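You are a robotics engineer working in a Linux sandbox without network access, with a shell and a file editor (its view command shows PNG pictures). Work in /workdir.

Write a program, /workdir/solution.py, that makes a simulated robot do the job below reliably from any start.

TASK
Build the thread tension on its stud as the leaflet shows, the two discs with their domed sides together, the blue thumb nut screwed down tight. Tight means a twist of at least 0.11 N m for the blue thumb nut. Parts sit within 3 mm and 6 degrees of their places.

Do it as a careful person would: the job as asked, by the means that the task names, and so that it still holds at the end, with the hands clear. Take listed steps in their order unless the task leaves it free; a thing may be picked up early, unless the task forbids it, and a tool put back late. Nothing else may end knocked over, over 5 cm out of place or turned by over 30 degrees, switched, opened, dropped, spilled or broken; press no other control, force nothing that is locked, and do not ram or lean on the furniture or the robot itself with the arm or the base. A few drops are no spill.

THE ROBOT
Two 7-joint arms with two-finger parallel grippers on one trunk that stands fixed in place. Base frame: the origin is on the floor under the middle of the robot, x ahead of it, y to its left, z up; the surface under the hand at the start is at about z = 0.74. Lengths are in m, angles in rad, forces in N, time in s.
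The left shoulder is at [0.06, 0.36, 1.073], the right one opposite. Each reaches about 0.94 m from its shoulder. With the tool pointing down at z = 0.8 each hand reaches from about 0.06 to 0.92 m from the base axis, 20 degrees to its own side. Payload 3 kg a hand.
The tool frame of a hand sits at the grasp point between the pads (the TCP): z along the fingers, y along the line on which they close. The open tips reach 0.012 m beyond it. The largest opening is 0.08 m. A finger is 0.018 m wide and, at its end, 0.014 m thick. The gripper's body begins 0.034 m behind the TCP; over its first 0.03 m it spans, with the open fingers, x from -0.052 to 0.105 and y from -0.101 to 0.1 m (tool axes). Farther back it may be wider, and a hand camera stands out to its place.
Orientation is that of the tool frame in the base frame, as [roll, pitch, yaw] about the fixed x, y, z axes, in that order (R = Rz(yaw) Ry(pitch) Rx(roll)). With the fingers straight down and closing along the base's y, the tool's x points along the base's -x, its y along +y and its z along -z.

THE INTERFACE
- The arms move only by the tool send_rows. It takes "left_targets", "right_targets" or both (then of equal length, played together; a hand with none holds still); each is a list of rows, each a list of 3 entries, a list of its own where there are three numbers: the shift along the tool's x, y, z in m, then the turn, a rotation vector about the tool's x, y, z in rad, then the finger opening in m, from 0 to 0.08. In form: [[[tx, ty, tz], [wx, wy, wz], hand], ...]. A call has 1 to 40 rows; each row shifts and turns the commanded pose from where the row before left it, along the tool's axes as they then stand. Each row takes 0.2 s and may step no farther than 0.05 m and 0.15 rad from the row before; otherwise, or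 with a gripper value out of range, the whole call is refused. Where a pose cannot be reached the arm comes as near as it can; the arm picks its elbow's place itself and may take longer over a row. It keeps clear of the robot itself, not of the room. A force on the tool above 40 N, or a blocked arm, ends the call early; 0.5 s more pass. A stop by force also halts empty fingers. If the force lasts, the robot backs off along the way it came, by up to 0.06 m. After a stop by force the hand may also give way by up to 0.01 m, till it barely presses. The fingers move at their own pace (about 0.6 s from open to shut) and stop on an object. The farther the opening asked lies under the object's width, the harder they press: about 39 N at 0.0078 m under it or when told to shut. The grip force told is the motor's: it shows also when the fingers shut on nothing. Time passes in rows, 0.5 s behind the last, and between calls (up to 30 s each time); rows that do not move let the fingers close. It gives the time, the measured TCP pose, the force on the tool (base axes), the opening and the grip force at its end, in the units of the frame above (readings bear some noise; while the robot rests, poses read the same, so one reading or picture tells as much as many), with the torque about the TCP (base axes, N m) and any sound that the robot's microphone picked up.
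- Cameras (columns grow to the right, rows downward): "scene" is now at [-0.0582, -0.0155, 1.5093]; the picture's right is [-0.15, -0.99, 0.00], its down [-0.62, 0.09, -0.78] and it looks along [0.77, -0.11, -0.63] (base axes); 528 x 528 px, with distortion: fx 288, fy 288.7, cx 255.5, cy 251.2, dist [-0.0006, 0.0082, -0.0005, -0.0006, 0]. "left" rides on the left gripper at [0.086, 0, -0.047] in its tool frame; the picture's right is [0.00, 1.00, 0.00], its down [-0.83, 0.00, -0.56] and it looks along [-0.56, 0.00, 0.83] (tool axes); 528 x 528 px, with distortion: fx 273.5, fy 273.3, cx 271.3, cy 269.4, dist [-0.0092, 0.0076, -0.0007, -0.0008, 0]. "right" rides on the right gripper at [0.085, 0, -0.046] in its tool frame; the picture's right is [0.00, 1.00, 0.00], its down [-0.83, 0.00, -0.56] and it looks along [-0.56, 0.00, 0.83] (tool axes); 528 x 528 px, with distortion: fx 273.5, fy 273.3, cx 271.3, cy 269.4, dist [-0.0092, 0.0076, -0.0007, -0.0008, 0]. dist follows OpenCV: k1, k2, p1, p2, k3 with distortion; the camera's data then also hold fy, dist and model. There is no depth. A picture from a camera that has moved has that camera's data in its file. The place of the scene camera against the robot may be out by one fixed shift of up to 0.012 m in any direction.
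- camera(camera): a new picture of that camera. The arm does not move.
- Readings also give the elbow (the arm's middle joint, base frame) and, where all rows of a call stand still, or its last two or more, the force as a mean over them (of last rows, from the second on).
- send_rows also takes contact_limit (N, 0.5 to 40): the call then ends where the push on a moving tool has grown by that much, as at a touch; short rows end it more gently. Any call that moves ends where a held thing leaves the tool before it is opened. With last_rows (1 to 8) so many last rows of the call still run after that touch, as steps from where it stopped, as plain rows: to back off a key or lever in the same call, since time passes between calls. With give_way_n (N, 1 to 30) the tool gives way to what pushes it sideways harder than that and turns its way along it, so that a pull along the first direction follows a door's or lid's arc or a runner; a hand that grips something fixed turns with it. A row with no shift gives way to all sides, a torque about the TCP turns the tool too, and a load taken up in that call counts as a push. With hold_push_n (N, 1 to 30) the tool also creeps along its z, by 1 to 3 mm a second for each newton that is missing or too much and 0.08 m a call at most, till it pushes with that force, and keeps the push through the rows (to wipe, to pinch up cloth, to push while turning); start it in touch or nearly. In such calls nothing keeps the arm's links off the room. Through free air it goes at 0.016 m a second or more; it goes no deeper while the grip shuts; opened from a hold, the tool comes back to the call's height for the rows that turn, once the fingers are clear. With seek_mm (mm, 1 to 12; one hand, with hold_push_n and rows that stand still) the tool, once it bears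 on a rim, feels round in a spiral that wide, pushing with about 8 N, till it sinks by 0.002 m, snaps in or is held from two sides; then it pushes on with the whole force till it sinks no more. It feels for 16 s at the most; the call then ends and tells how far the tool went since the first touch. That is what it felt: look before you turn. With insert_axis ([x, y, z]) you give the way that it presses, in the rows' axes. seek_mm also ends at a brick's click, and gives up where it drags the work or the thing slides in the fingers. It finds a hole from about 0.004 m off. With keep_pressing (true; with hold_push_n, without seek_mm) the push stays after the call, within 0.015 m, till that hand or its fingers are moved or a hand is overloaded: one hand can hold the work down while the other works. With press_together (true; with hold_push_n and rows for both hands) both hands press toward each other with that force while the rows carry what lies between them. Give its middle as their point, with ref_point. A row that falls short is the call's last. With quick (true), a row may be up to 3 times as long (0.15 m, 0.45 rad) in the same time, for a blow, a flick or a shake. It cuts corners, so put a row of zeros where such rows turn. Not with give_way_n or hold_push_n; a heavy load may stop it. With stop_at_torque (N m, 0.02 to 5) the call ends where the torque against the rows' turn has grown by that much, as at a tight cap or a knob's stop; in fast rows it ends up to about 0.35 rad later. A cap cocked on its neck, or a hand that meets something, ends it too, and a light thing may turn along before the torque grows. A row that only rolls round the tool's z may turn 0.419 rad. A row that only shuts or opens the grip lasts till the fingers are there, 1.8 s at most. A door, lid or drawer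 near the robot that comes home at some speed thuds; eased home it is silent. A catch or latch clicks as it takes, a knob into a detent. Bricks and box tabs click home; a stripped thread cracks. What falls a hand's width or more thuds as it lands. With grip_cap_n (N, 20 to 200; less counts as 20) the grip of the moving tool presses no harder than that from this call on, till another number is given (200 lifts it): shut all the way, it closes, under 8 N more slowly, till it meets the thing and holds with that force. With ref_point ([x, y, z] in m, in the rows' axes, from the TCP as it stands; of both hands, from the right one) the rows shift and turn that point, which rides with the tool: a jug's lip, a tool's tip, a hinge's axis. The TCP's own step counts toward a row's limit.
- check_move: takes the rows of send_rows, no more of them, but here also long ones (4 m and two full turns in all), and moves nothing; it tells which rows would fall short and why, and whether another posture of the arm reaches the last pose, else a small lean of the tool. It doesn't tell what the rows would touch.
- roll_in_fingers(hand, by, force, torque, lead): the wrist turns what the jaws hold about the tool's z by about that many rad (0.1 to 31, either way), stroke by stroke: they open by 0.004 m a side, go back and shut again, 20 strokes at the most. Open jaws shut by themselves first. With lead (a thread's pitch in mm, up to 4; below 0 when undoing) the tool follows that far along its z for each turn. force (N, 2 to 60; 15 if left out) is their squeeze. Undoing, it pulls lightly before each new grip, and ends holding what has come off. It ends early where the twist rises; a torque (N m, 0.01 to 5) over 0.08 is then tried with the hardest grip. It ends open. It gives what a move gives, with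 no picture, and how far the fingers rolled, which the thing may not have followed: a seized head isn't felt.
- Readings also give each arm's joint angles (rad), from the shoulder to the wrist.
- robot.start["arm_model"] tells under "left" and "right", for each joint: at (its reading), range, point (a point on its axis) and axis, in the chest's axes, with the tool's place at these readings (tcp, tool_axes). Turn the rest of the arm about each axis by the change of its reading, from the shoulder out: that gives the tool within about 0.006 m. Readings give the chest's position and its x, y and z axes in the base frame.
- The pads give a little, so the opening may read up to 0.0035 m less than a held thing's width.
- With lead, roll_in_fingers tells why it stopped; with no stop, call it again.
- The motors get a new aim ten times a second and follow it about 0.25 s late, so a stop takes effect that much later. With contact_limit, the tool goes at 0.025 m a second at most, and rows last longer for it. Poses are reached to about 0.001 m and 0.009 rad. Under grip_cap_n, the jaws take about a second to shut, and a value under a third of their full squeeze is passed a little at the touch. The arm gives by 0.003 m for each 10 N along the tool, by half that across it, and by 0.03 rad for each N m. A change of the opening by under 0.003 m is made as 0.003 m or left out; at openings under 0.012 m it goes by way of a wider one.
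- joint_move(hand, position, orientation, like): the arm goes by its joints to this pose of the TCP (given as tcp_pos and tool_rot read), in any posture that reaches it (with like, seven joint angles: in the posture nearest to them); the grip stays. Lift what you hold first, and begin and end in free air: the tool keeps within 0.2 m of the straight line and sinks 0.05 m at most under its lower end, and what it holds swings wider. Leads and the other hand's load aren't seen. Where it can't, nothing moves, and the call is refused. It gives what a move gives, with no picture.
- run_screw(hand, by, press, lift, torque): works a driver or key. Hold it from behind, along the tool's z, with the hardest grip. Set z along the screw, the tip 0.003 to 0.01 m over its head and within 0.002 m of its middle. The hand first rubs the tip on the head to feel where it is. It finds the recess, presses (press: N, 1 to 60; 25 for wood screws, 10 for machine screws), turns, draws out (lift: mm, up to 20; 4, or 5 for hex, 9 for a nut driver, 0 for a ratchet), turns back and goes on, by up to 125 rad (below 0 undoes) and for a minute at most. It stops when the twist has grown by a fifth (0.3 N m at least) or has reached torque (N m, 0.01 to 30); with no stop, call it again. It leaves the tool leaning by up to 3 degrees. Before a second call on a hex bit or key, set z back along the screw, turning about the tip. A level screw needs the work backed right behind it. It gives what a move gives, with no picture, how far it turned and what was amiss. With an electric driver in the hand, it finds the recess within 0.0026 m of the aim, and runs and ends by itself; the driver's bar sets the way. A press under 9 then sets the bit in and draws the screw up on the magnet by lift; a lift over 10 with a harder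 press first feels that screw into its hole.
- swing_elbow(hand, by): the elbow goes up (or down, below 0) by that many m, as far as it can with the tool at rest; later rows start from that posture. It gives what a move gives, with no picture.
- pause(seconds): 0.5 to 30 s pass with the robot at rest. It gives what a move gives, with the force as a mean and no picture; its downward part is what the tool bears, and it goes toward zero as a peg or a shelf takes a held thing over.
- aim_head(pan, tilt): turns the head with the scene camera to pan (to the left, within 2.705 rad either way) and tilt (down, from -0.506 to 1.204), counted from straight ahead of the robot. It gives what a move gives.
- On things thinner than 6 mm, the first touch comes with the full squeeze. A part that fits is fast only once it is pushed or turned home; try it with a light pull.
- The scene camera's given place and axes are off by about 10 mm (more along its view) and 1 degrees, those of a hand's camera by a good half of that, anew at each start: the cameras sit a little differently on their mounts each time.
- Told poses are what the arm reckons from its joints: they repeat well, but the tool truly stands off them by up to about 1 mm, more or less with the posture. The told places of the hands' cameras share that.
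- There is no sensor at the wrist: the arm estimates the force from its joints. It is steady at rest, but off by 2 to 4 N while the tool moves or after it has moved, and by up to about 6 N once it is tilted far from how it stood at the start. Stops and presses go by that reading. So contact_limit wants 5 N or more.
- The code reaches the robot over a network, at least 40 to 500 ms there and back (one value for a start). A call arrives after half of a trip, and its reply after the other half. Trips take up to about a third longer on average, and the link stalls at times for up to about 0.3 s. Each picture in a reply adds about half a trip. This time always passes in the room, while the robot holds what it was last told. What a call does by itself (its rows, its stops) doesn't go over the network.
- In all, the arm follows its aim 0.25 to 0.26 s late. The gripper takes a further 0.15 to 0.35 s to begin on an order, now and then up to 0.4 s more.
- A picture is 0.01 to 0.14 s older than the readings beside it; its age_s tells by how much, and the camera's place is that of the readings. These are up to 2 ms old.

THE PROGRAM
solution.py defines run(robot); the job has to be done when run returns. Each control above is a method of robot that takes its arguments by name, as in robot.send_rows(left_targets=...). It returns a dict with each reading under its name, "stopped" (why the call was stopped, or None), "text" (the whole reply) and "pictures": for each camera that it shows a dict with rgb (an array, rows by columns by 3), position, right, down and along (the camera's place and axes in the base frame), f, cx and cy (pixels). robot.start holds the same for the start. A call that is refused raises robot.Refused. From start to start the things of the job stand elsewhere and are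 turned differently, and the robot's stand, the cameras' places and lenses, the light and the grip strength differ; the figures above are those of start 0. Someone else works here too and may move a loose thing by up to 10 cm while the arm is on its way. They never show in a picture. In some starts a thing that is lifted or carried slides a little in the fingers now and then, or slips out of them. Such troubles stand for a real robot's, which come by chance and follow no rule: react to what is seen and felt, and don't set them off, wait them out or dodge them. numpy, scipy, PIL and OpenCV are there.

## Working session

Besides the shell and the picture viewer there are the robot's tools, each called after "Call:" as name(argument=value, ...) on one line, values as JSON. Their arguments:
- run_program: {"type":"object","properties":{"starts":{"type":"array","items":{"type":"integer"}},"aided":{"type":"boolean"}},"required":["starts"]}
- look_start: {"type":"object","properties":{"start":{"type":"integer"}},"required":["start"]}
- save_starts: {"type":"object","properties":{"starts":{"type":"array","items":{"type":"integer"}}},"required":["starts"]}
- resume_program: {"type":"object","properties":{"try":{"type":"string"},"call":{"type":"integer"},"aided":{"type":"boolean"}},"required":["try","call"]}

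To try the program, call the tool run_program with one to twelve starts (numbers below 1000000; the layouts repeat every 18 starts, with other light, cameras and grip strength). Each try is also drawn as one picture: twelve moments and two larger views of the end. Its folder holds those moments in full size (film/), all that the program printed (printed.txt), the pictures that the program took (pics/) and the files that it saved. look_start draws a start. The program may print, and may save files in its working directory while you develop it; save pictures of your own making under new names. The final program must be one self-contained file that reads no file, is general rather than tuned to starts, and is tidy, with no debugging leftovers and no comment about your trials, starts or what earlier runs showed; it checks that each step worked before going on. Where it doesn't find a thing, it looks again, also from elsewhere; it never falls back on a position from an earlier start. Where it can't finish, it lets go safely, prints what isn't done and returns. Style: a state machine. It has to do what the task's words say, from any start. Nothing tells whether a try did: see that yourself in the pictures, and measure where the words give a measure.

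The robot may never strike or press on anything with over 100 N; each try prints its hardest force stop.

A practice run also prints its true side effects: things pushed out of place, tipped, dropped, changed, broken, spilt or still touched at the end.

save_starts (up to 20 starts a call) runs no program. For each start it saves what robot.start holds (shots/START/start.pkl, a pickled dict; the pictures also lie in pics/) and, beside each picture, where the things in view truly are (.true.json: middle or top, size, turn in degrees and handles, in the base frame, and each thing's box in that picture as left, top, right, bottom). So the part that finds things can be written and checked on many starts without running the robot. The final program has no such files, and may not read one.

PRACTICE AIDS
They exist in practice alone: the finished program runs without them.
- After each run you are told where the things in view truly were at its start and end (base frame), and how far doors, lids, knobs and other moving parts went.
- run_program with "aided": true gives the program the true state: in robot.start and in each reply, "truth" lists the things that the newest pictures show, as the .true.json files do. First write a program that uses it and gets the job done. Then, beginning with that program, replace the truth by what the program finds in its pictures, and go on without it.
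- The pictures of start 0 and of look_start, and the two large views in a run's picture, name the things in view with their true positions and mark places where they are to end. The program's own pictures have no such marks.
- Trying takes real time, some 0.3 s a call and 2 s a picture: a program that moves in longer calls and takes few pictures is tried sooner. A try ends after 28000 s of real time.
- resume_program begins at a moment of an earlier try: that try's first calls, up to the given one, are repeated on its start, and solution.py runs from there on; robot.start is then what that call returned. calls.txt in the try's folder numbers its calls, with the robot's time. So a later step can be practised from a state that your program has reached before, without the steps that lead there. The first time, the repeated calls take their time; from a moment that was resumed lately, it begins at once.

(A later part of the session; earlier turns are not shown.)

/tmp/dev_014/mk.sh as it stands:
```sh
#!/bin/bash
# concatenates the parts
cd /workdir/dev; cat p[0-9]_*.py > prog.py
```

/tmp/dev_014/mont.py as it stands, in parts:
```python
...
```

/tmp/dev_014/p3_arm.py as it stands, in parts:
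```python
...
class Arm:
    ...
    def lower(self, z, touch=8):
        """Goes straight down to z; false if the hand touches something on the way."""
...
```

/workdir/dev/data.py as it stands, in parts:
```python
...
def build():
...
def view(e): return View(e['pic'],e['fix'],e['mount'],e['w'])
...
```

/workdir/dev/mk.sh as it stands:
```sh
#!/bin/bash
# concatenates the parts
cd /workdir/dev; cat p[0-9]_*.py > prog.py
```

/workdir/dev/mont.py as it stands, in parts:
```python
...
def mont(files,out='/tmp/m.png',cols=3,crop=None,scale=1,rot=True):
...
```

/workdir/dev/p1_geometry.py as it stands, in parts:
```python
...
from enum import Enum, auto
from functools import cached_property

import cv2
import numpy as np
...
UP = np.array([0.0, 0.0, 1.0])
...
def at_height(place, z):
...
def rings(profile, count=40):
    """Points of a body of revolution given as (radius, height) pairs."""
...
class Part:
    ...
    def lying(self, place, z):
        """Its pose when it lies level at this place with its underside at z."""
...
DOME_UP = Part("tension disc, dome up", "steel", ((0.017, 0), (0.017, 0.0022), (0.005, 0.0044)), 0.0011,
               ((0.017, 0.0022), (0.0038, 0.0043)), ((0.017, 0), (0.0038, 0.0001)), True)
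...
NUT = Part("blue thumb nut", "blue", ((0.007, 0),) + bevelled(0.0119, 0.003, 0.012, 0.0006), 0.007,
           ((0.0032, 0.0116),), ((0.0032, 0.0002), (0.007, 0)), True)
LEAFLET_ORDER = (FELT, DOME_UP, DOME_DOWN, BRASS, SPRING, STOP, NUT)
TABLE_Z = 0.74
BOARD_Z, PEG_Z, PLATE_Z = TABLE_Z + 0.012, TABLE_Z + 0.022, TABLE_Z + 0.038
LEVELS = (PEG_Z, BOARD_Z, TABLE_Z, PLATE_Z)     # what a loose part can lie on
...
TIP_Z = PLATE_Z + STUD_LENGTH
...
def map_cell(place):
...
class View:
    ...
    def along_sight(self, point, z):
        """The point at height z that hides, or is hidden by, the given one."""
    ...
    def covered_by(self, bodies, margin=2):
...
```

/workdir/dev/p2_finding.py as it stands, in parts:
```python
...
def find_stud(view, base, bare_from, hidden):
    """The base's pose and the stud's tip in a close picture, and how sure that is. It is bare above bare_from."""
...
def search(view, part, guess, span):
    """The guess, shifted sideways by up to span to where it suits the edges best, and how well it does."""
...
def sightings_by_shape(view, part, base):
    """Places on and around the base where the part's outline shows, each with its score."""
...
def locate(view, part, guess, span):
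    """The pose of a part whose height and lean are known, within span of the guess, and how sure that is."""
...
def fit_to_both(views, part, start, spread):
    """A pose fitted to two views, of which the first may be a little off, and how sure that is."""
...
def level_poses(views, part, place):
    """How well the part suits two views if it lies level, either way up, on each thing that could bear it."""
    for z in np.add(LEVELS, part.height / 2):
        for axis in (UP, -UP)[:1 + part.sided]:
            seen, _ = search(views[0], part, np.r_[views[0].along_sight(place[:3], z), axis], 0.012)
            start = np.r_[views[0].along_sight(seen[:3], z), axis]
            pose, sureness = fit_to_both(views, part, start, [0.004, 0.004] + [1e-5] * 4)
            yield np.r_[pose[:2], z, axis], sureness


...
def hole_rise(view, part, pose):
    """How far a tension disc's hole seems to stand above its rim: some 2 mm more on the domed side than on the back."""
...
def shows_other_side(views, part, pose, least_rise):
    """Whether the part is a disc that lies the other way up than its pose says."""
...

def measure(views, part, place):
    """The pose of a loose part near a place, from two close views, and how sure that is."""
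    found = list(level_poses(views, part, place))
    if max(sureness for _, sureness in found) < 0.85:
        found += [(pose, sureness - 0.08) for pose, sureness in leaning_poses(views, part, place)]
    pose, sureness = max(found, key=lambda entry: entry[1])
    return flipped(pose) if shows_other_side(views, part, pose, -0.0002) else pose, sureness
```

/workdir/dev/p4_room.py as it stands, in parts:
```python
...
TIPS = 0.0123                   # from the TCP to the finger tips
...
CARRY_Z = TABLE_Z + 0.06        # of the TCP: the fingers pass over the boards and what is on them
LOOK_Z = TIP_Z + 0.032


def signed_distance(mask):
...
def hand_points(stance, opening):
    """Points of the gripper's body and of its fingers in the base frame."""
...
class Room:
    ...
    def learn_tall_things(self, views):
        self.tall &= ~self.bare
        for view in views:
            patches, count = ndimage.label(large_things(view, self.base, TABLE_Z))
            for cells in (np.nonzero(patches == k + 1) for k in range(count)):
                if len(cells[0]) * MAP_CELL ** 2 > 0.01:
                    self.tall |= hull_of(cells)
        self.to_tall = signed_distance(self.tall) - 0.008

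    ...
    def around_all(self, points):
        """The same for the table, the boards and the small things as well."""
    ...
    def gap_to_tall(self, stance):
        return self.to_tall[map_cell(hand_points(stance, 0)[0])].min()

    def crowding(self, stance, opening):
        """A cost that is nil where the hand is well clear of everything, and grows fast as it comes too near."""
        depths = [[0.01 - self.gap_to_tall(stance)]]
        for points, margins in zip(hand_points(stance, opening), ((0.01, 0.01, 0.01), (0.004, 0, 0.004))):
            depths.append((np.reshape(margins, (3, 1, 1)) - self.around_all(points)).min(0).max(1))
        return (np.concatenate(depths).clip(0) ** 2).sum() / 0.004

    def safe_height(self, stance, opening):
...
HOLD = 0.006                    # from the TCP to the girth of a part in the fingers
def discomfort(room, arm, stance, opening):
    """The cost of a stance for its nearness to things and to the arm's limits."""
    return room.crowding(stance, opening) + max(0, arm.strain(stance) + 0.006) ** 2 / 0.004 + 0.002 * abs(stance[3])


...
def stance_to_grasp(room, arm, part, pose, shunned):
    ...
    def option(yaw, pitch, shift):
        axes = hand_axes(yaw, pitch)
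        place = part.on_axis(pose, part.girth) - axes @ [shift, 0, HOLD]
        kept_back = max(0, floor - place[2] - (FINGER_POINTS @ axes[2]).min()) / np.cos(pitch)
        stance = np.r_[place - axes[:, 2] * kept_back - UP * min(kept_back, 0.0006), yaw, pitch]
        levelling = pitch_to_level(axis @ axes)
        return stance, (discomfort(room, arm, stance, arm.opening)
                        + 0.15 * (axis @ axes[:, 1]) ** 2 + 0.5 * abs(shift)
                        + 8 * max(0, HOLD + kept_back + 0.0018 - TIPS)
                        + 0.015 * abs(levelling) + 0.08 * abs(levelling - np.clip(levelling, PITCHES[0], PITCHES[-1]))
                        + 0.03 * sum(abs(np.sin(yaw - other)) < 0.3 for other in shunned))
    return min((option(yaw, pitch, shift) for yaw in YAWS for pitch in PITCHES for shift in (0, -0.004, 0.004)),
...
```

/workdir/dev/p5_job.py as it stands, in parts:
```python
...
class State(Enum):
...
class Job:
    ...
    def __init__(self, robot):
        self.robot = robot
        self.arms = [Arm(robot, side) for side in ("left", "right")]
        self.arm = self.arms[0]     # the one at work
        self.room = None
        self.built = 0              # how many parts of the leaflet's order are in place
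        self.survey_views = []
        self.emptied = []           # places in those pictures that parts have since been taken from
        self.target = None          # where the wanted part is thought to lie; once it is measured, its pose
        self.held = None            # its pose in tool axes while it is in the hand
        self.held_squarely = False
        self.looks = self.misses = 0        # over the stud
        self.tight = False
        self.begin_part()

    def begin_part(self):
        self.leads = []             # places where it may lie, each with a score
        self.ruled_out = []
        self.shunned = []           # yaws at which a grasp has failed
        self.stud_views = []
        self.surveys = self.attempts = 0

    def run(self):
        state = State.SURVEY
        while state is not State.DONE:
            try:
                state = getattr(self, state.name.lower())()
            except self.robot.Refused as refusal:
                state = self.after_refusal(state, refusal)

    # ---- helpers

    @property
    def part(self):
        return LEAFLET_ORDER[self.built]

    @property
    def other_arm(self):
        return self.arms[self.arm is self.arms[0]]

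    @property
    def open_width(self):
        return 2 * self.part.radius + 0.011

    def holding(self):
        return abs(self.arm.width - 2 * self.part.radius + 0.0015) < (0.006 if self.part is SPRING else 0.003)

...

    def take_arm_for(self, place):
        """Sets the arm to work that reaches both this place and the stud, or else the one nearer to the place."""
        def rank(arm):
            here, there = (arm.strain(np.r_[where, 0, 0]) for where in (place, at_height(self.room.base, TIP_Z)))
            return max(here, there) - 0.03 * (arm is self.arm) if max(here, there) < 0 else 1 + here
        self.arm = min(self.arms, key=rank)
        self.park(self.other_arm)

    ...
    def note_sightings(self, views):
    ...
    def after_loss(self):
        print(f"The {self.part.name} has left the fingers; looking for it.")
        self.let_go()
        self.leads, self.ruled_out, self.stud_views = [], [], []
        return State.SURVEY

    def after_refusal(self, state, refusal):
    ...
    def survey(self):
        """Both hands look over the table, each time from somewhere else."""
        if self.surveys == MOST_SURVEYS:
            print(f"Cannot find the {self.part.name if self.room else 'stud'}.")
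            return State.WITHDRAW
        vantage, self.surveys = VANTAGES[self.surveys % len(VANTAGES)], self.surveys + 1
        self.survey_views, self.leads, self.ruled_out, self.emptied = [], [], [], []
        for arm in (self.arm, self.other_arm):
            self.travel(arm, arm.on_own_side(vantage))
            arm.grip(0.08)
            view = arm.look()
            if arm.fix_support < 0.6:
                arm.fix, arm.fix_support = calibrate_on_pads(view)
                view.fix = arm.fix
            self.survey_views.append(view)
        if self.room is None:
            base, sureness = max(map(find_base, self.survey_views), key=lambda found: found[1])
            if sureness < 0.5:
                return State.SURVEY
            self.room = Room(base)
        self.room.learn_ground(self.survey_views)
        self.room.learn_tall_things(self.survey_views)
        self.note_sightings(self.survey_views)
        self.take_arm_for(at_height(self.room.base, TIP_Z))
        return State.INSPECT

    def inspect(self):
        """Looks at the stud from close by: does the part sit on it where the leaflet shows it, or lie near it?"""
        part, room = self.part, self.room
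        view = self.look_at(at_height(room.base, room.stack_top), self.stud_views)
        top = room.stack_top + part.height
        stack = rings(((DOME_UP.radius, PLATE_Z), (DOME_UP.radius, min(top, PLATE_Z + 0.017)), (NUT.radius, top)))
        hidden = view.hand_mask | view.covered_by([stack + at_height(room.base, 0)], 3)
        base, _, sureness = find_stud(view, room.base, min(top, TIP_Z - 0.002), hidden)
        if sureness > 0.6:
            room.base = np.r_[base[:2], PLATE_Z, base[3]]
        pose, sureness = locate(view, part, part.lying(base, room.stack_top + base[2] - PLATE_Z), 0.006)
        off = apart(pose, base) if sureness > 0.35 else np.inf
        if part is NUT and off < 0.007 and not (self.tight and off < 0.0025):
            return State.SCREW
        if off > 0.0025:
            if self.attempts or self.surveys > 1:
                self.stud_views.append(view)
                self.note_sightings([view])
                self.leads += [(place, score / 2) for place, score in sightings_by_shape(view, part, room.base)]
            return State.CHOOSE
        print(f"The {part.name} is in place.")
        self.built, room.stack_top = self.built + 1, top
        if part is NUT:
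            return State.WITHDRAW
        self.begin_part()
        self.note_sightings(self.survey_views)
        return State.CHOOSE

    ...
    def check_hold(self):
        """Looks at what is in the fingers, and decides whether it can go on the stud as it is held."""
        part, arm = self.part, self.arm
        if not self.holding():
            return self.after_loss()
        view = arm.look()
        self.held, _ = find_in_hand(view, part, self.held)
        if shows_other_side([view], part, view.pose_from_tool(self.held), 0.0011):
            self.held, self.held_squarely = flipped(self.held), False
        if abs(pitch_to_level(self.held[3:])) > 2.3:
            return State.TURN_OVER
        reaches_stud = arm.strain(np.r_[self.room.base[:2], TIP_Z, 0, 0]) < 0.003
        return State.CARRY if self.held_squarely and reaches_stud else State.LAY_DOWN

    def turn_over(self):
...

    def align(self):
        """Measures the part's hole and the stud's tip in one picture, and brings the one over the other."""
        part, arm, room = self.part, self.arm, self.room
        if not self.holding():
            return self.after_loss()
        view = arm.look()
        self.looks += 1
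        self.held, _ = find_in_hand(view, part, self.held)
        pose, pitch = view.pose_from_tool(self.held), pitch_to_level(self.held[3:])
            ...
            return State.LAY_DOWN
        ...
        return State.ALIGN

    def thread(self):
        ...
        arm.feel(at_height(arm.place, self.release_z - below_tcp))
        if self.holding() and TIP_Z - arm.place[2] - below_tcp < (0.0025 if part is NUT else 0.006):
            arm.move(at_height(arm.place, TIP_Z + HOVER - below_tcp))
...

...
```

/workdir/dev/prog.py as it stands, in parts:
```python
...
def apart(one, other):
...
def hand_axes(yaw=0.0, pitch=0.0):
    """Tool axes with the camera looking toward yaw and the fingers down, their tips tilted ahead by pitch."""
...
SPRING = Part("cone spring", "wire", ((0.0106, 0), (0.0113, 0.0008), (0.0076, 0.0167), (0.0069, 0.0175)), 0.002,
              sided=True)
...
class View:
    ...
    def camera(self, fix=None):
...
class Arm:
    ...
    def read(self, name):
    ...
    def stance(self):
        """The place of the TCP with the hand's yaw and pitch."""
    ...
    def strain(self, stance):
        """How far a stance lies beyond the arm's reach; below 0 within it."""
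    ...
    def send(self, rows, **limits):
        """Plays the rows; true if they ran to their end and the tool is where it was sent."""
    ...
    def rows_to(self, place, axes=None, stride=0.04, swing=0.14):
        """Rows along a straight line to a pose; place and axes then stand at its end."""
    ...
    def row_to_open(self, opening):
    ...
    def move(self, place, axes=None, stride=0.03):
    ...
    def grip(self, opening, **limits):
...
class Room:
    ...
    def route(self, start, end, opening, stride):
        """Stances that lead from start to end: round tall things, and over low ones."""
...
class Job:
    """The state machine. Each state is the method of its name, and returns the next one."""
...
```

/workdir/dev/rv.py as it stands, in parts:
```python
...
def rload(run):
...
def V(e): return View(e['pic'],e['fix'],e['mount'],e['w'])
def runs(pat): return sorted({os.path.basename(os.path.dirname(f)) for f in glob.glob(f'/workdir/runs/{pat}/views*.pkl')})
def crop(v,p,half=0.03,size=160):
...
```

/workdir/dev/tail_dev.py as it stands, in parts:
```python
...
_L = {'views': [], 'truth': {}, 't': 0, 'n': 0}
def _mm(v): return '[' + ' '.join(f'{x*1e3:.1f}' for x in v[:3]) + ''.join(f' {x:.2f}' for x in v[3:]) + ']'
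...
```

```bash
cd /workdir/dev; cat rv.py; echo ------; cat anom.py; echo ------; cat t_spring.py; echo ------; cat t_s2.py; echo -----; cat t_meas.py; echo -----; cat t_plan.py; echo ----; cat e11.py | tail -60; ls ../runs; df -h /workdir | tail -1
```

```text
from prog import *
import pickle,glob,os
from mont import mont
np.set_printoptions(precision=3,suppress=True,linewidth=170)
def rload(run):
    L=[e for f in sorted(glob.glob(f'/workdir/runs/{run}/views*.pkl')) for e in pickle.load(open(f,'rb'))]
    for e in L:
        if e['pic']['rgb'].ndim<3: e['pic']['rgb']=cv2.imdecode(e['pic']['rgb'],1)
    return L
def V(e): return View(e['pic'],e['fix'],e['mount'],e['w'])
def runs(pat): return sorted({os.path.basename(os.path.dirname(f)) for f in glob.glob(f'/workdir/runs/{pat}/views*.pkl')})
def crop(v,p,half=0.03,size=160):
    c=v.pixels(np.array(p,float)); r=half*v.focal[0]/((np.array(p)-v.camera()[1])@v.camera()[0][:,2])
    M=np.array([[-r*2/size,0,c[0]+r],[0,-r*2/size,c[1]+r]])
    return cv2.warpAffine(v.rgb,M,(size,size),flags=cv2.INTER_CUBIC|cv2.WARP_INVERSE_MAP)
------
import sys,re,glob,numpy as np,collections
num=lambda s:[float(x) for x in re.findall(r'-?\d+\.?\d*',s)]
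S=collections.defaultdict(list)
for f in sorted(glob.glob(f'/workdir/runs/{sys.argv[1]}/log.txt')):
    out=[]; st=prev=None; base=None; truth=[]; strokes=0; L=open(f).read().splitlines()
    for i,l in enumerate(L):
        l=re.sub(r' \([0-9.]+s\)','',l); w=l.split()
        if not w: continue
        if re.match(r'[A-Z_]+ t',l): prev,st=st,w[0]; b=int(w[3][5:]); t=w[1]; n=w[2]
        nxt=next((x.split()[0] for x in L[i+1:] if re.match(r'[A-Z_]+ t',x)),'')
        tag=f'{n}b{b}{st[:4]}' if st else ''
        if w[0].startswith('view'): vw=w[0]; truth=eval(l.split('truth')[1])
        if w[0]=='calibrate_on_pads' and float(w[-1])<.7: out.append(f'cal {w[-1]}')
        if 'SHORT' in l: out.append(tag+l[3:110])
        if ' STOP ' in l and not (st=='THREAD' and 'as much as' in l) and not (st=='SCREW' and 'torque asked' in l): out.append(tag+' '+l.split('STOP')[1].replace('the force on the tool changed by as much as was asked','touch')[:130])
        if w[0]=='find_stud':
            base=num(l); S['stud',st].append(base[-1])
            if base[-1]<.6: out.append(f'{tag} {vw} stud {base[-1]}')
        if w[0]=='find_in_hand':
            x=num(l); S['hand',b].append(x[-1])
            if x[-1]<.55: out.append(f'{tag} {vw} hand {l[19:]}')
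        if w[0]=='measure':
            x=num(l); e=min([np.linalg.norm(np.array(c)*1e3-x[:3]) for c,_ in truth]+[99])
            if e<10: S['meas',b].append(x[-1]); S['measerr',b].append(e)
            if e>4 or x[-1]<.55: out.append(f'{tag} {vw} meas err{e:.0f} {l[14:]} ->{nxt}')
        if w[0]=='locate':
            x=num(l)
            if st=='INSPECT':
                off=np.hypot(x[0]-base[0],x[1]-base[1])
                if prev in('THREAD','SCREW') and (b<6 or prev=='SCREW'):
                    S['insp',b].append(x[-1]); S['inspoff',b].append(off)
                    if off>1.8 or x[-1]<.45: out.append(f'{tag} {vw} present? off{off:.1f} s{x[-1]}')
                elif b==6 and prev=='THREAD': S['nut on tip',0].append(off); S['nut on tip s',0].append(x[-1])
                elif x[-1]>.25: out.append(f'{tag} {vw} absent? off{off:.1f} s{x[-1]}')
            else: S['final',b].append(x[-1])
        if w[0]=='hole_rise': S['rise',st[:4]+str(b)].append(float(w[1]))
        if w[0]=='stance_to_grasp':
            x=num(l)
            if x[4]: out.append(f'{tag} pitch{x[4]} yaw{x[3]}')
        if w[0]=='stroke_at': S['stroke',0].append(float(w[1])-float(w[2]))
        if w[0] in('LAY_DOWN','TURN_OVER'): out.append(tag)
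    print(f.split('/')[-2],t,' | '.join(out))
if len(sys.argv)>2:
    for name in dict.fromkeys(k[0] for k in sorted(S,key=str)):
        print(name,'  '.join(f"{k[1]}:{min(S[k]):.2f}/{np.median(S[k]):.2f}/{max(S[k]):.2f}" for k in sorted(S,key=str) if k[0]==name))
------
from rv import *
import itertools
for r in runs('017_*'):
    L=rload(r); E=[e for e in L if e['state']=='DROPVIEW' and e['built']==4]
    if len(E)<2: continue
    p=E[0]['target']; t=[t for t in E[0]['truth'] if t['name'][:4]=='cone']
    for a,b in itertools.permutations(range(len(E)),2):
        vs=[V(E[a]),V(E[b])]
        l=max(level_poses(vs,SPRING,p),key=lambda e:e[1]); k=max(leaning_poses(vs,SPRING,p),key=lambda e:e[1])
        print(r[-2:],a,b,t and t[0]['tilt'],'level %d %.2f'%(l[0][5],l[1]),'lean %.0f %.2f'%(np.degrees(angle_between(k[0][3:],UP)),k[1]))
------
from rv import *
for r in runs('018_*'):
    L=rload(r)
    for a,b in zip(L,L[1:]):
        t=[t for t in b['truth'] if t['name'][:4]=='cone']
        if a['state']==b['state']=='MEASURE' and a['built']==4 and b['n']-a['n']==2 and t and apart(np.array(t[0]['centre']),V(a).tcp)<.03:
            vs=[V(a),V(b)]; c=np.r_[t[0]['centre'],UP]; c[2]=round(c[2]-.00875,3)+.00875
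            p,s=fit_to_both(vs,SPRING,c,[.004,.004]+[1e-5]*4)
            print(r,(p-c)[:3]*1e3,round(s,2),[( ((v.along_sight(q[:3],c[2])-c[:3])*1e3).round(1)[:2],round(float(sc),2)) for v in vs for q,sc in [search(v,SPRING,c,.012),search(v,SPRING,c,.002)]])
-----
from rv import *
import sys,time,itertools
from multiprocessing import Pool
def cases():
    for r in runs('017_*'):
        L=rload(r)
        for b in range(7):
            E=[e for e in L if e['state']=='DROPVIEW' and e['built']==b]
            if len(E)>=2: yield r,b,E
def one(c):
    r,b,E=c; part=LEAFLET_ORDER[b]; p=E[0]['target']
    t=min([t for t in E[0]['truth']+E[1]['truth'] if t['name'][:4]==part.name[:4]],key=lambda t:np.linalg.norm(t['centre']-p))
    vs=[V(e) for e in E]
    vs.sort(key=lambda v:-apart(v.camera()[1],E[0]['base']))
    vs=vs[:2]; t0=time.time()
    pose,s=measure(vs,part,p+[.003,-.002,0]); lean=np.degrees(angle_between(pose[3:],UP))
    tt=t['tilt']; tl=180-tt if part is DOME_DOWN else tt
    if not part.sided: tl=min(tl,180-tl)
    ims=[]
    for v in vs:
        w=View(dict(E[0]['pic'],rgb=v.rgb.copy())); w.__dict__.update({k:x for k,x in v.__dict__.items() if k!='rgb'})
        for o in part_outlines(v,part,pose):
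            for q in o.trace(pose,3)[0]: w.rgb[int(round(q[1])),int(round(q[0]))]=(0,255,0)
        im=crop(w,p,0.03,130).copy(); cv2.putText(im,f"{r[-2:]}.{b} {s:.2f}",(2,12),0,.4,(255,255,0)); ims.append(im)
    return f"{r[-2:]}.{b} s{s:.2f} err{((pose[:3]-p)*1e3).round(1)} z{p[2]} lean {lean:.0f}/{tl} t{time.time()-t0:.1f}",s,np.linalg.norm(pose[:3]-p),abs(lean-tl),ims,(abs(pose[5])==1)!=(tl%180==0)
if __name__=='__main__':
    R=Pool(2).map(one,list(cases())); ims=[]
    for txt,s,e,l,im,x in R:
        if s<.65 or e>.003 or l>6 or x: print(txt); ims+=im
    print(len(R),np.percentile([r[1] for r in R],[10,50,90]),np.percentile([r[2] for r in R],[50,90])*1e3,np.percentile([r[3] for r in R],[50,90]))
    mont(ims,cols=12,rot=False)
-----
from rv import *
import time
from multiprocessing import Pool
def fake(e,opening):
    a=Arm.__new__(Arm); a.side=e['h']; a.outward=1 if e['h']=='left' else -1; a.shoulder=np.array([.06,.36*a.outward,1.073]); a.mount=e['mount']; a.opening=opening; a.reply={e['h']+'_width':opening-.011}; return a
def one(r):
    L=rload(r); room=Room(L[3]['base']); sv=[V(e) for e in L[:2]]; room.learn_ground(sv); room.learn_tall_things(sv); out=[]; ims=[]
    out.append(f"{r} stroke {np.round(stroke_at(room,at_height(room.base,.832)),2)}")
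    for b in range(7):
        part=LEAFLET_ORDER[b]
        E=[e for e in L if e['state']=='DROPVIEW' and e['built']==b]
        if len(E)<2: continue
        vs=sorted([V(e) for e in E],key=lambda v:-apart(v.camera()[1],room.base))[:2]; p=E[0]['target']; arm=fake(E[0],2*part.radius+.011)
        t0=time.time(); s1=stance_to_look(room,arm,p,[]); t1=time.time()
        pose,s=measure(vs,part,p); room.learn_ground(vs,without=part.placed(rings(part.profile,12),pose)); t2=time.time()
        st=stance_to_grasp(room,arm,part,pose,[]); t3=time.time()
        g=(part.on_axis(pose,part.girth)-st[:3])@hand_axes(*st[3:])
        v=vs[0]; v.rgb=v.rgb.copy(); F=both_fingers(np.array([[-.009,0,TIPS],[.009,0,TIPS],[.009,.014,TIPS],[-.009,.014,TIPS]]),arm.opening)@hand_axes(*st[3:]).T+st[:3]
        for f in np.split(F,2): cv2.polylines(v.rgb,[v.pixels(f).round().astype(np.int32)],True,(0,255,0),1)
        im=crop(v,p,.05,160).copy(); cv2.putText(im,f"{r[-2:]}.{b} p{np.degrees(st[4]):.0f} c{room.crowding(st,arm.opening)*1e3:.0f} x{g[0]*1e3:.0f}",(2,12),0,.42,(255,255,0)); ims.append(im)
    out.append(f"times {t1-t0:.1f} {t2-t1:.1f} {t3-t2:.1f}")
    return ' '.join(out),ims
if __name__=='__main__':
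    R=Pool(2).map(one,runs('017_*'))
    for t,_ in R: print(t)
    mont([i for _,ims in R for i in ims],cols=10,rot=False)
----

import random
def carry(self):
    arm=self.arm; _L['job']=self; _L['state']='DROP'
    random.seed(int(self.room.base[0]*1e5)+self.built)
    above=at_height(self.room.base,TRAVEL_Z)
    rows=arm.rows_to(at_height(arm.place,TRAVEL_Z),stride=0.02); start=arm.place.copy()
    far=arm.rows_to(above,upright(0)); step=apart(start,above)/len(far)
    k=max(0,len(far)-int(round(random.uniform(0.10,0.18)/step)))
    for r in far[k:]: r[2]=0.06
    arm.opening=0.06; arm.send(rows+far)
    keep=self.views
    _L['state']='DROPSURVEY'; arm.opening=0.08; self.travel(arm,np.multiply(VANTAGES[0],[1,arm.outward,1])); arm.look()
    used=[np.array(t['centre']) for t in _L['now'] if t['name'][:4]==self.part.name[:4]]
    old=_L.setdefault('old',[])
    c=[t for t in _L['now'] if t['name'][:4]==self.part.name[:4] and all(np.linalg.norm(np.array(t['centre'])-o)>.004 for o in old) and not (t['tilt']==180 and abs(t['centre'][2]-.764)<.001)]
    if c:
        t=c[0]; p=np.array(t['centre']); old.append(p)
        print('The drop',self.built,(1e3*((p-at_height(self.room.base,0))@turn('z',self.room.base[3]))).round(),t['tilt'])
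        _L['state']='DROPVIEW'; self.target=p; arm.opening=2*self.part.radius+0.016
        if arm.distance(p)<REACH:
            for yaw,z in ((0,TRAVEL_Z),(1.2,TRAVEL_Z),(-1.2,TRAVEL_Z)):
                if self.room.clearance(at_height(p,z),yaw)>0:
                    self.travel(arm,at_height(p,z),yaw); arm.look()
    else: print('The drop',self.built,'unseen')
    self.built+=1; self.attempts=self.surveys=0; self.ruled_out=[]
    return State.CHOOSE if self.built<7 else State.WITHDRAW
Job.carry=carry
002_start0
003_start0
004_start0
005_start1
005_start10
005_start12
005_start17
005_start5
005_start8
006_start0
007_start0
008_start0
009_start0
010_start20
010_start21
010_start22
010_start24
010_start25
010_start27
010_start28
010_start29
010_start30
010_start31
010_start33
010_start35
011_start0
012_start0
013_start0
013_start17
014_start1
014_start10
014_start11
014_start12
014_start2
014_start3
014_start4
014_start5
014_start6
014_start7
014_start8
014_start9
015_start1
015_start10
015_start11
015_start12
015_start13
015_start14
015_start3
015_start4
015_start5
015_start7
015_start8
015_start9
016_start6
017_start36
017_start38
017_start39
017_start40
017_start41
017_start42
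017_start43
017_start45
017_start47
017_start48
017_start49
017_start50
018_start10
018_start11
018_start12
018_start9
/dev/vda        252G  2.4G   79G   3% /
```

```bash
cd /workdir/dev; cat > t_s3.py <<'E'
from rv import *
import collections
def pairs():
    for r in runs('018_*'):
        L=rload(r)
        for a,b in zip(L,L[1:]):
            t=[t for t in b['truth'] if t['name'][:4]=='cone']
            if a['state']==b['state']=='MEASURE' and a['built']==4 and b['n']-a['n']==2 and t and apart(np.array(t[0]['centre']),V(a).tcp)<.03:
                yield r,[V(a),V(b)],t[0]
    for r in runs('017_*'):
        L=rload(r); E=[e for e in L if e['state']=='DROPVIEW' and e['built']==4]
        if len(E)>=2:
            t=[t for e in E for t in e['truth'] if t['name'][:4]=='cone']
            yield r,sorted([V(e) for e in E],key=lambda v:-apart(v.camera()[1],E[0]['base']))[:2],t[0]
if __name__=='__main__':
    ims=[]
    for r,vs,t in pairs():
        print(r,t['centre'],t['tilt'])
        ims+=[crop(v,t['centre'],.022,200) for v in vs]
    mont(ims,cols=8,rot=False)
E
OMP_NUM_THREADS=1 python3 t_s3.py
```

```text
018_start10 [0.732, 0.509, 0.771] 0
018_start11 [0.474, 0.175, 0.771] 0
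018_start11 [0.474, -0.062, 0.749] 0
018_start12 [0.666, 0.509, 0.771] 0
018_start9 [0.664, 0.285, 0.771] 0
017_start38 [0.603, -0.09, 0.749] 104
```

View /tmp/m.png

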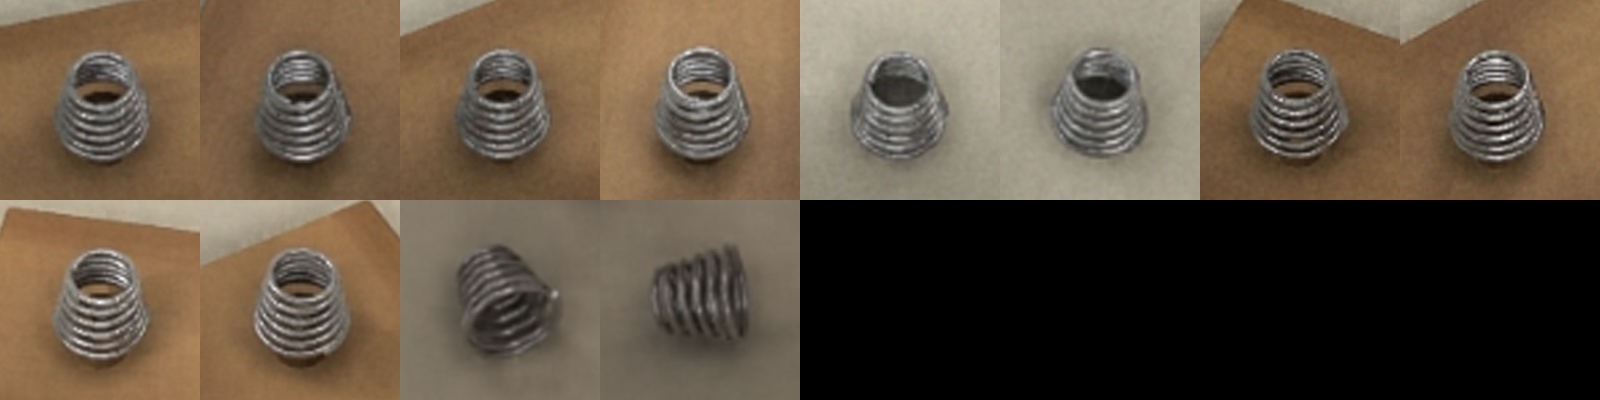

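```bash
cd /workdir/dev; cat > ed.py <<'E'
def sub(f,*pairs):
    s=open('/workdir/dev/'+f).read()
    for a,b in zip(pairs[::2],pairs[1::2]):
        assert s.count(a)==1,(f,s.count(a),a)
        s=s.replace(a,b)
    open('/workdir/dev/'+f,'w').write(s)
E
python3 - <<'E'
from ed import sub
sub('p4_room.py',
"self.to_tall = signed_distance(self.tall) - 0.008","self.to_tall = signed_distance(self.tall) - 0.004",
"""        return self.to_tall[map_cell(hand_points(stance, 0)[0])].min()
""","""        body = hand_points(stance, 0)[0]
        body[:, 0] -= LEAFLET_SLANT * (body[:, 2] - TABLE_Z)
        return self.to_tall[map_cell(body)].min()
""",
"LOOK_Z = TIP_Z + 0.032\n","LOOK_Z = TIP_Z + 0.032\nLEAFLET_SLANT = 0.45            # how far it leans away from the robot for its height\n",
"""        depths = [[0.01 - self.gap_to_tall(stance)]]
        for points, margins in zip(hand_points(stance, opening), ((0.01, 0.01, 0.01), (0.004, 0, 0.004))):
            depths.append((np.reshape(margins, (3, 1, 1)) - self.around_all(points)).min(0).max(1))
        return (np.concatenate(depths).clip(0) ** 2).sum() / 0.004
""","""        def intrusion(points, margins):
            return ((np.reshape(margins, (3, 1, 1)) - self.around_all(points)).min(0).max(1).clip(0) ** 2).sum()
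        body, fingers = hand_points(stance, opening)
        return (max(0, 0.01 - self.gap_to_tall(stance)) ** 2 / 0.004 + intrusion(body, [0.01] * 3) / 0.004
                + intrusion(fingers, [0.004, 0, 0.004]) / 0.002)
""",
"""    return room.crowding(stance, opening) + max(0, arm.strain(stance) + 0.006) ** 2 / 0.004 + 0.002 * abs(stance[3])
""","""    twist = stance[3] - np.arctan2(*(stance[:2] - arm.shoulder[:2])[::-1])
    return (room.crowding(stance, opening) + max(0, arm.strain(stance) + 0.006) ** 2 / 0.004
            + 0.002 * abs(stance[3]) + 0.2 * max(0, abs(twist) - 2.1) ** 2)
""",
"+ 8 * max(0, HOLD + kept_back + 0.0018 - TIPS)","+ 25 * max(0, HOLD + kept_back + 0.0018 - TIPS)",
"+ 0.03 * sum(abs(np.sin(yaw - other)) < 0.3 for other in shunned))","+ 0.05 * sum(abs(np.sin(yaw - other)) < 0.3 for other in shunned))")
sub('p2_finding.py',
"""    for z in np.add(LEVELS, part.height / 2):
        for axis in (UP, -UP)[:1 + part.sided]:
            seen, _ = search(views[0], part, np.r_[views[0].along_sight(place[:3], z), axis], 0.012)
            start = np.r_[views[0].along_sight(seen[:3], z), axis]
            pose, sureness = fit_to_both(views, part, start, [0.004, 0.004] + [1e-5] * 4)
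            yield np.r_[pose[:2], z, axis], sureness
""","""    for view, z, axis in product(views, np.add(LEVELS, part.height / 2), (UP, -UP)[:1 + part.sided]):
        seen, _ = search(view, part, np.r_[views[0].along_sight(place[:3], z), axis], 0.012)
        start = np.r_[view.along_sight(seen[:3], z), axis]
        pose, sureness = fit_to_both(views, part, start, [0.004, 0.004] + [1e-5] * 4)
        yield np.r_[pose[:2], z, axis], sureness
""")
sub('p1_geometry.py',"from functools import cached_property\n","from functools import cached_property\nfrom itertools import product\n")
sub('p5_job.py',
"""        self.surveys = self.attempts = 0
""","""        self.surveys = self.attempts = 0
        self.carried = False        # to the stud, so that it may be on it
""",
"""    def holding(self):""","""    @property
    def release_z(self):
        \"\"\"How low the part's underside is taken on the stud; the gripper's body keeps the hand from going lower.\"\"\"
        return max(TIP_Z - 0.025, self.room.stack_top + (0.002 if self.part is NUT else 0.005))

    def holding(self):""",
"""    @property
    def release_z(self):
        \"\"\"How low the part's underside is taken on the stud; the gripper's body keeps the hand from going lower.\"\"\"
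        return max(TIP_Z - 0.025, self.room.stack_top + (0.002 if self.part is NUT else 0.005))

    def align(self):""","    def align(self):",
"""    def take_arm_for(self, place):
        \"\"\"Sets the arm to work that reaches both this place and the stud, or else the one nearer to the place.\"\"\"
        def rank(arm):
            here, there = (arm.strain(np.r_[where, 0, 0]) for where in (place, at_height(self.room.base, TIP_Z)))
            return max(here, there) - 0.03 * (arm is self.arm) if max(here, there) < 0 else 1 + here
""","""    def reaches_stud(self, arm):
        strains = {each: each.strain(np.r_[self.room.base[:2], TIP_Z, 0, 0]) for each in self.arms}
        return strains[arm] <= max(-0.004, min(strains.values()))

    def take_arm_for(self, place):
        \"\"\"Sets the arm to work that reaches both this place and the stud, or else the one nearer to the place.\"\"\"
        def rank(arm):
            here, there = (arm.strain(np.r_[where, 0, 0]) for where in (place, at_height(self.room.base, TIP_Z)))
            return max(here, there) - 0.03 * (arm is self.arm) if here < 0 and self.reaches_stud(arm) else 1 + here
""",
"""        reaches_stud = arm.strain(np.r_[self.room.base[:2], TIP_Z, 0, 0]) < 0.003
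        return State.CARRY if self.held_squarely and reaches_stud else State.LAY_DOWN
""","""        return State.CARRY if self.held_squarely and self.reaches_stud(arm) else State.LAY_DOWN
""",
"""        pose, sureness = locate(view, part, part.lying(base, room.stack_top + base[2] - PLATE_Z), 0.006)
        off = apart(pose, base) if sureness > 0.35 else np.inf
        if part is NUT and off < 0.007 and not (self.tight and off < 0.0025):
            return State.SCREW
        if off > 0.0025:
            if self.attempts or self.surveys > 1:
                self.stud_views.append(view)
                self.note_sightings([view])
                self.leads += [(place, score / 2) for place, score in sightings_by_shape(view, part, room.base)]
            return State.CHOOSE
""","""        seat = room.stack_top + base[2] - PLATE_Z
        seated = self.carried and sits_at(view, part, part.lying(base, seat))
        if part is NUT and self.carried and not (seated and self.tight):
            if seated or any(sits_at(view, NUT, NUT.lying(base, seat + rise)) for rise in (0.003, 0.006, 0.009)):
                return State.SCREW
        if not seated:
            if self.attempts or self.surveys > 1:
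                self.stud_views.append(view)
                self.note_sightings([view])
                self.leads += [(place, score / 2) for place, score in sightings_by_shape(view, part, room.base)]
            return State.SURVEY if self.survey_is_old else State.CHOOSE
""",
"""        self.carried = False        # to the stud, so that it may be on it
""","""        self.carried = False        # to the stud, so that it may be on it
        self.survey_is_old = False  # the part has been moved since
""",
"""        self.survey_views, self.leads, self.ruled_out, self.emptied = [], [], [], []
""","""        self.survey_views, self.leads, self.ruled_out, self.emptied = [], [], [], []
        self.survey_is_old = False
""",
"""        self.leads, self.ruled_out, self.stud_views = [], [], []
        return State.SURVEY
""","""        self.stud_views = []
        return State.SURVEY
""",
"""        self.looks = self.misses = 0
        return State.ALIGN
""","""        self.looks = self.misses = 0
        self.carried = self.survey_is_old = True
        return State.ALIGN
""",
"< (0.0025 if part is NUT else 0.006):","< (0.0025 if part is NUT else part.height + 0.002):")
s=open('p2_finding.py').read()
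s=s.replace('''def measure(views, part, place):''','''def sits_at(view, part, pose):
    """Whether a close picture shows the part in this pose."""
    seen, sureness = locate(view, part, pose, 0.006)
    return sureness > 0.55 and apart(seen, pose) < 0.0022 and not shows_other_side([view], part, seen, -0.0002)


def measure(views, part, place):''')
open('p2_finding.py','w').write(s)
E
./mk.sh; cat > t_sit.py <<'E'
from rv import *
for r in runs('018_*'):
    L=rload(r); out=[]
    for i,e in enumerate(L):
        if e['state']!='INSPECT': continue
        b=e['built']; part=LEAFLET_ORDER[b]; v=V(e); present=i+1==len(L) or L[i+1]['built']>b
        st=PLATE_Z+sum(p.height for p in LEAFLET_ORDER[:b]); top=st+part.height
        stack = rings(((DOME_UP.radius, PLATE_Z), (DOME_UP.radius, min(top, PLATE_Z + 0.017)), (NUT.radius, top)))
        base,_,s=find_stud(v,e['base'],min(top,TIP_Z-.002),v.hand_mask|v.covered_by([stack+at_height(e['base'],0)],3))
        def f(part,z):
            seen,s=locate(v,part,part.lying(base,z+base[2]-PLATE_Z),.006)
            return f"{s:.2f}/{apart(seen,base)*1e3:.1f}"+(f"/r{hole_rise(v,part,seen)*1e3:.1f}" if part.colour=='steel' else '')
        out.append(f"{b}{'+' if present else '-'} {f(part,st)}"+(f" (next {f(LEAFLET_ORDER[b+1],top)})" if present and b in(1,3) else '')+(' ['+' '.join(f(NUT,st+k) for k in(.003,.006,.009))+']' if b==6 else ''))
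    print(r,' | '.join(out))
E
OMP_NUM_THREADS=1 python3 t_sit.py
```

```text
018_start10 0- 0.00/1.7 | 0+ 0.98/0.3 | 1+ 0.78/0.2/r1.8 (next 0.63/3.2/r-1.1) | 2+ 0.77/0.3/r-0.5 | 3+ 0.86/0.3 (next 0.08/4.1) | 4+ 0.89/0.1 | 5+ 0.76/0.5 | 6- 0.39/5.2 [0.68/1.8 0.97/0.3 0.90/1.2] | 6+ 0.96/0.6 [0.58/2.2 0.46/6.2 0.42/9.0]
018_start11 0- 0.00/9.5 | 0+ 0.97/0.5 | 1+ 0.77/0.3/r1.5 (next 0.53/4.0/r4.2) | 2+ 0.79/0.2/r-0.1 | 3+ 0.82/0.5 (next 0.00/8.5) | 4- 0.01/8.5 | 4+ 0.77/0.5 | 5+ 0.86/0.1 | 6- 0.46/4.9 [0.71/1.1 0.98/0.3 0.72/2.0] | 6+ 0.97/0.1 [0.65/2.1 0.43/7.3 0.36/7.7]
018_start12 0- 0.00/1.7 | 0+ 0.97/0.2 | 1+ 0.84/0.2/r1.9 (next 0.37/4.0/r3.7) | 2- 0.48/4.0/r2.7 | 2- 0.54/2.6/r1.1 | 2+ 0.82/0.5/r-0.4 | 3+ 0.87/0.2 (next 0.07/8.8) | 4+ 0.78/0.9 | 5+ 0.85/0.2 | 6- 0.41/5.4 [0.79/1.3 0.98/0.2 0.66/1.7] | 6+ 0.98/0.1 [0.82/1.2 0.51/6.2 0.39/7.9]
018_start9 0- 0.00/1.8 | 0+ 0.95/0.9 | 1+ 0.80/0.6/r2.0 (next 0.50/4.5/r3.6) | 2- 0.41/4.4/r3.1 | 2- 0.59/2.9/r2.3 | 2+ 0.78/0.4/r-0.6 | 3+ 0.87/0.4 (next 0.02/8.9) | 4+ 0.88/1.6 | 5+ 0.89/0.2 | 6- 0.41/5.7 [0.65/1.3 0.94/0.5 0.77/1.8] | 6+ 0.96/0.3 [0.67/2.1 0.43/7.3 0.28/8.8]
```

```bash
cd /workdir/dev; python3 - <<'E'
from ed import sub
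sub('p2_finding.py',
"""    return sureness > 0.55 and apart(seen, pose) < 0.0022 and not shows_other_side([view], part, seen, -0.0002)
""","""    play = 0.004 if part is SPRING else 0.0022
    return sureness > 0.55 and apart(seen, pose) < play and not shows_other_side([view], part, seen, 0.0006)
""")
E
./mk.sh
cat > hook_drop.py <<'E'
import random as _rnd
_travel = Job.travel
def travel(s, arm, stance):
    done = _L.setdefault('dropped', [])
    if _L['state'] != 'CARRY' or done.count(s.built) >= _DROPS[s.built]: return _travel(s, arm, stance)
    done.append(s.built); _rnd.seed(int(s.room.base[0] * 1e6) + len(done))
    way = s.room.route(arm.stance, stance, arm.width, 0.02)
    k = _rnd.randrange(max(0, len(way) - 14), len(way))
    arm.send([row for step in way[:k] for row in arm.rows_to(step[:3], hand_axes(*step[3:]))] + arm.row_to_open(s.open_width)[:0]
             + [row for step in list(way[k:k + 3]) + [way[k:k + 3][-1]] * 3 for row in arm.rows_to(step[:3], hand_axes(*step[3:]))])
    arm.move(arm.place + UP * 0.02); arm.grip(0); print('    STAGED', _mm(arm.stance))
    return False
Job.travel = travel
E
cat > build.sh <<'E'
#!/bin/bash
# build.sh [hookfile [prefix-line]]
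cd /workdir/dev; ./mk.sh
python3 - "$@" <<'P'
import sys
t=open('tail_dev.py').read()
if len(sys.argv)>1: t=t.replace('#HOOK',(sys.argv[2]+'\n' if len(sys.argv)>2 else '')+open(sys.argv[1]).read())
open('../solution.py','w').write(open('prog.py').read()+t)
P
cd ..; python3 -c "import solution"
E
chmod +x build.sh; ./build.sh hook_drop.py '_DROPS=[0,1,1,0,2,1,1]'
```

```text
(no output)
```

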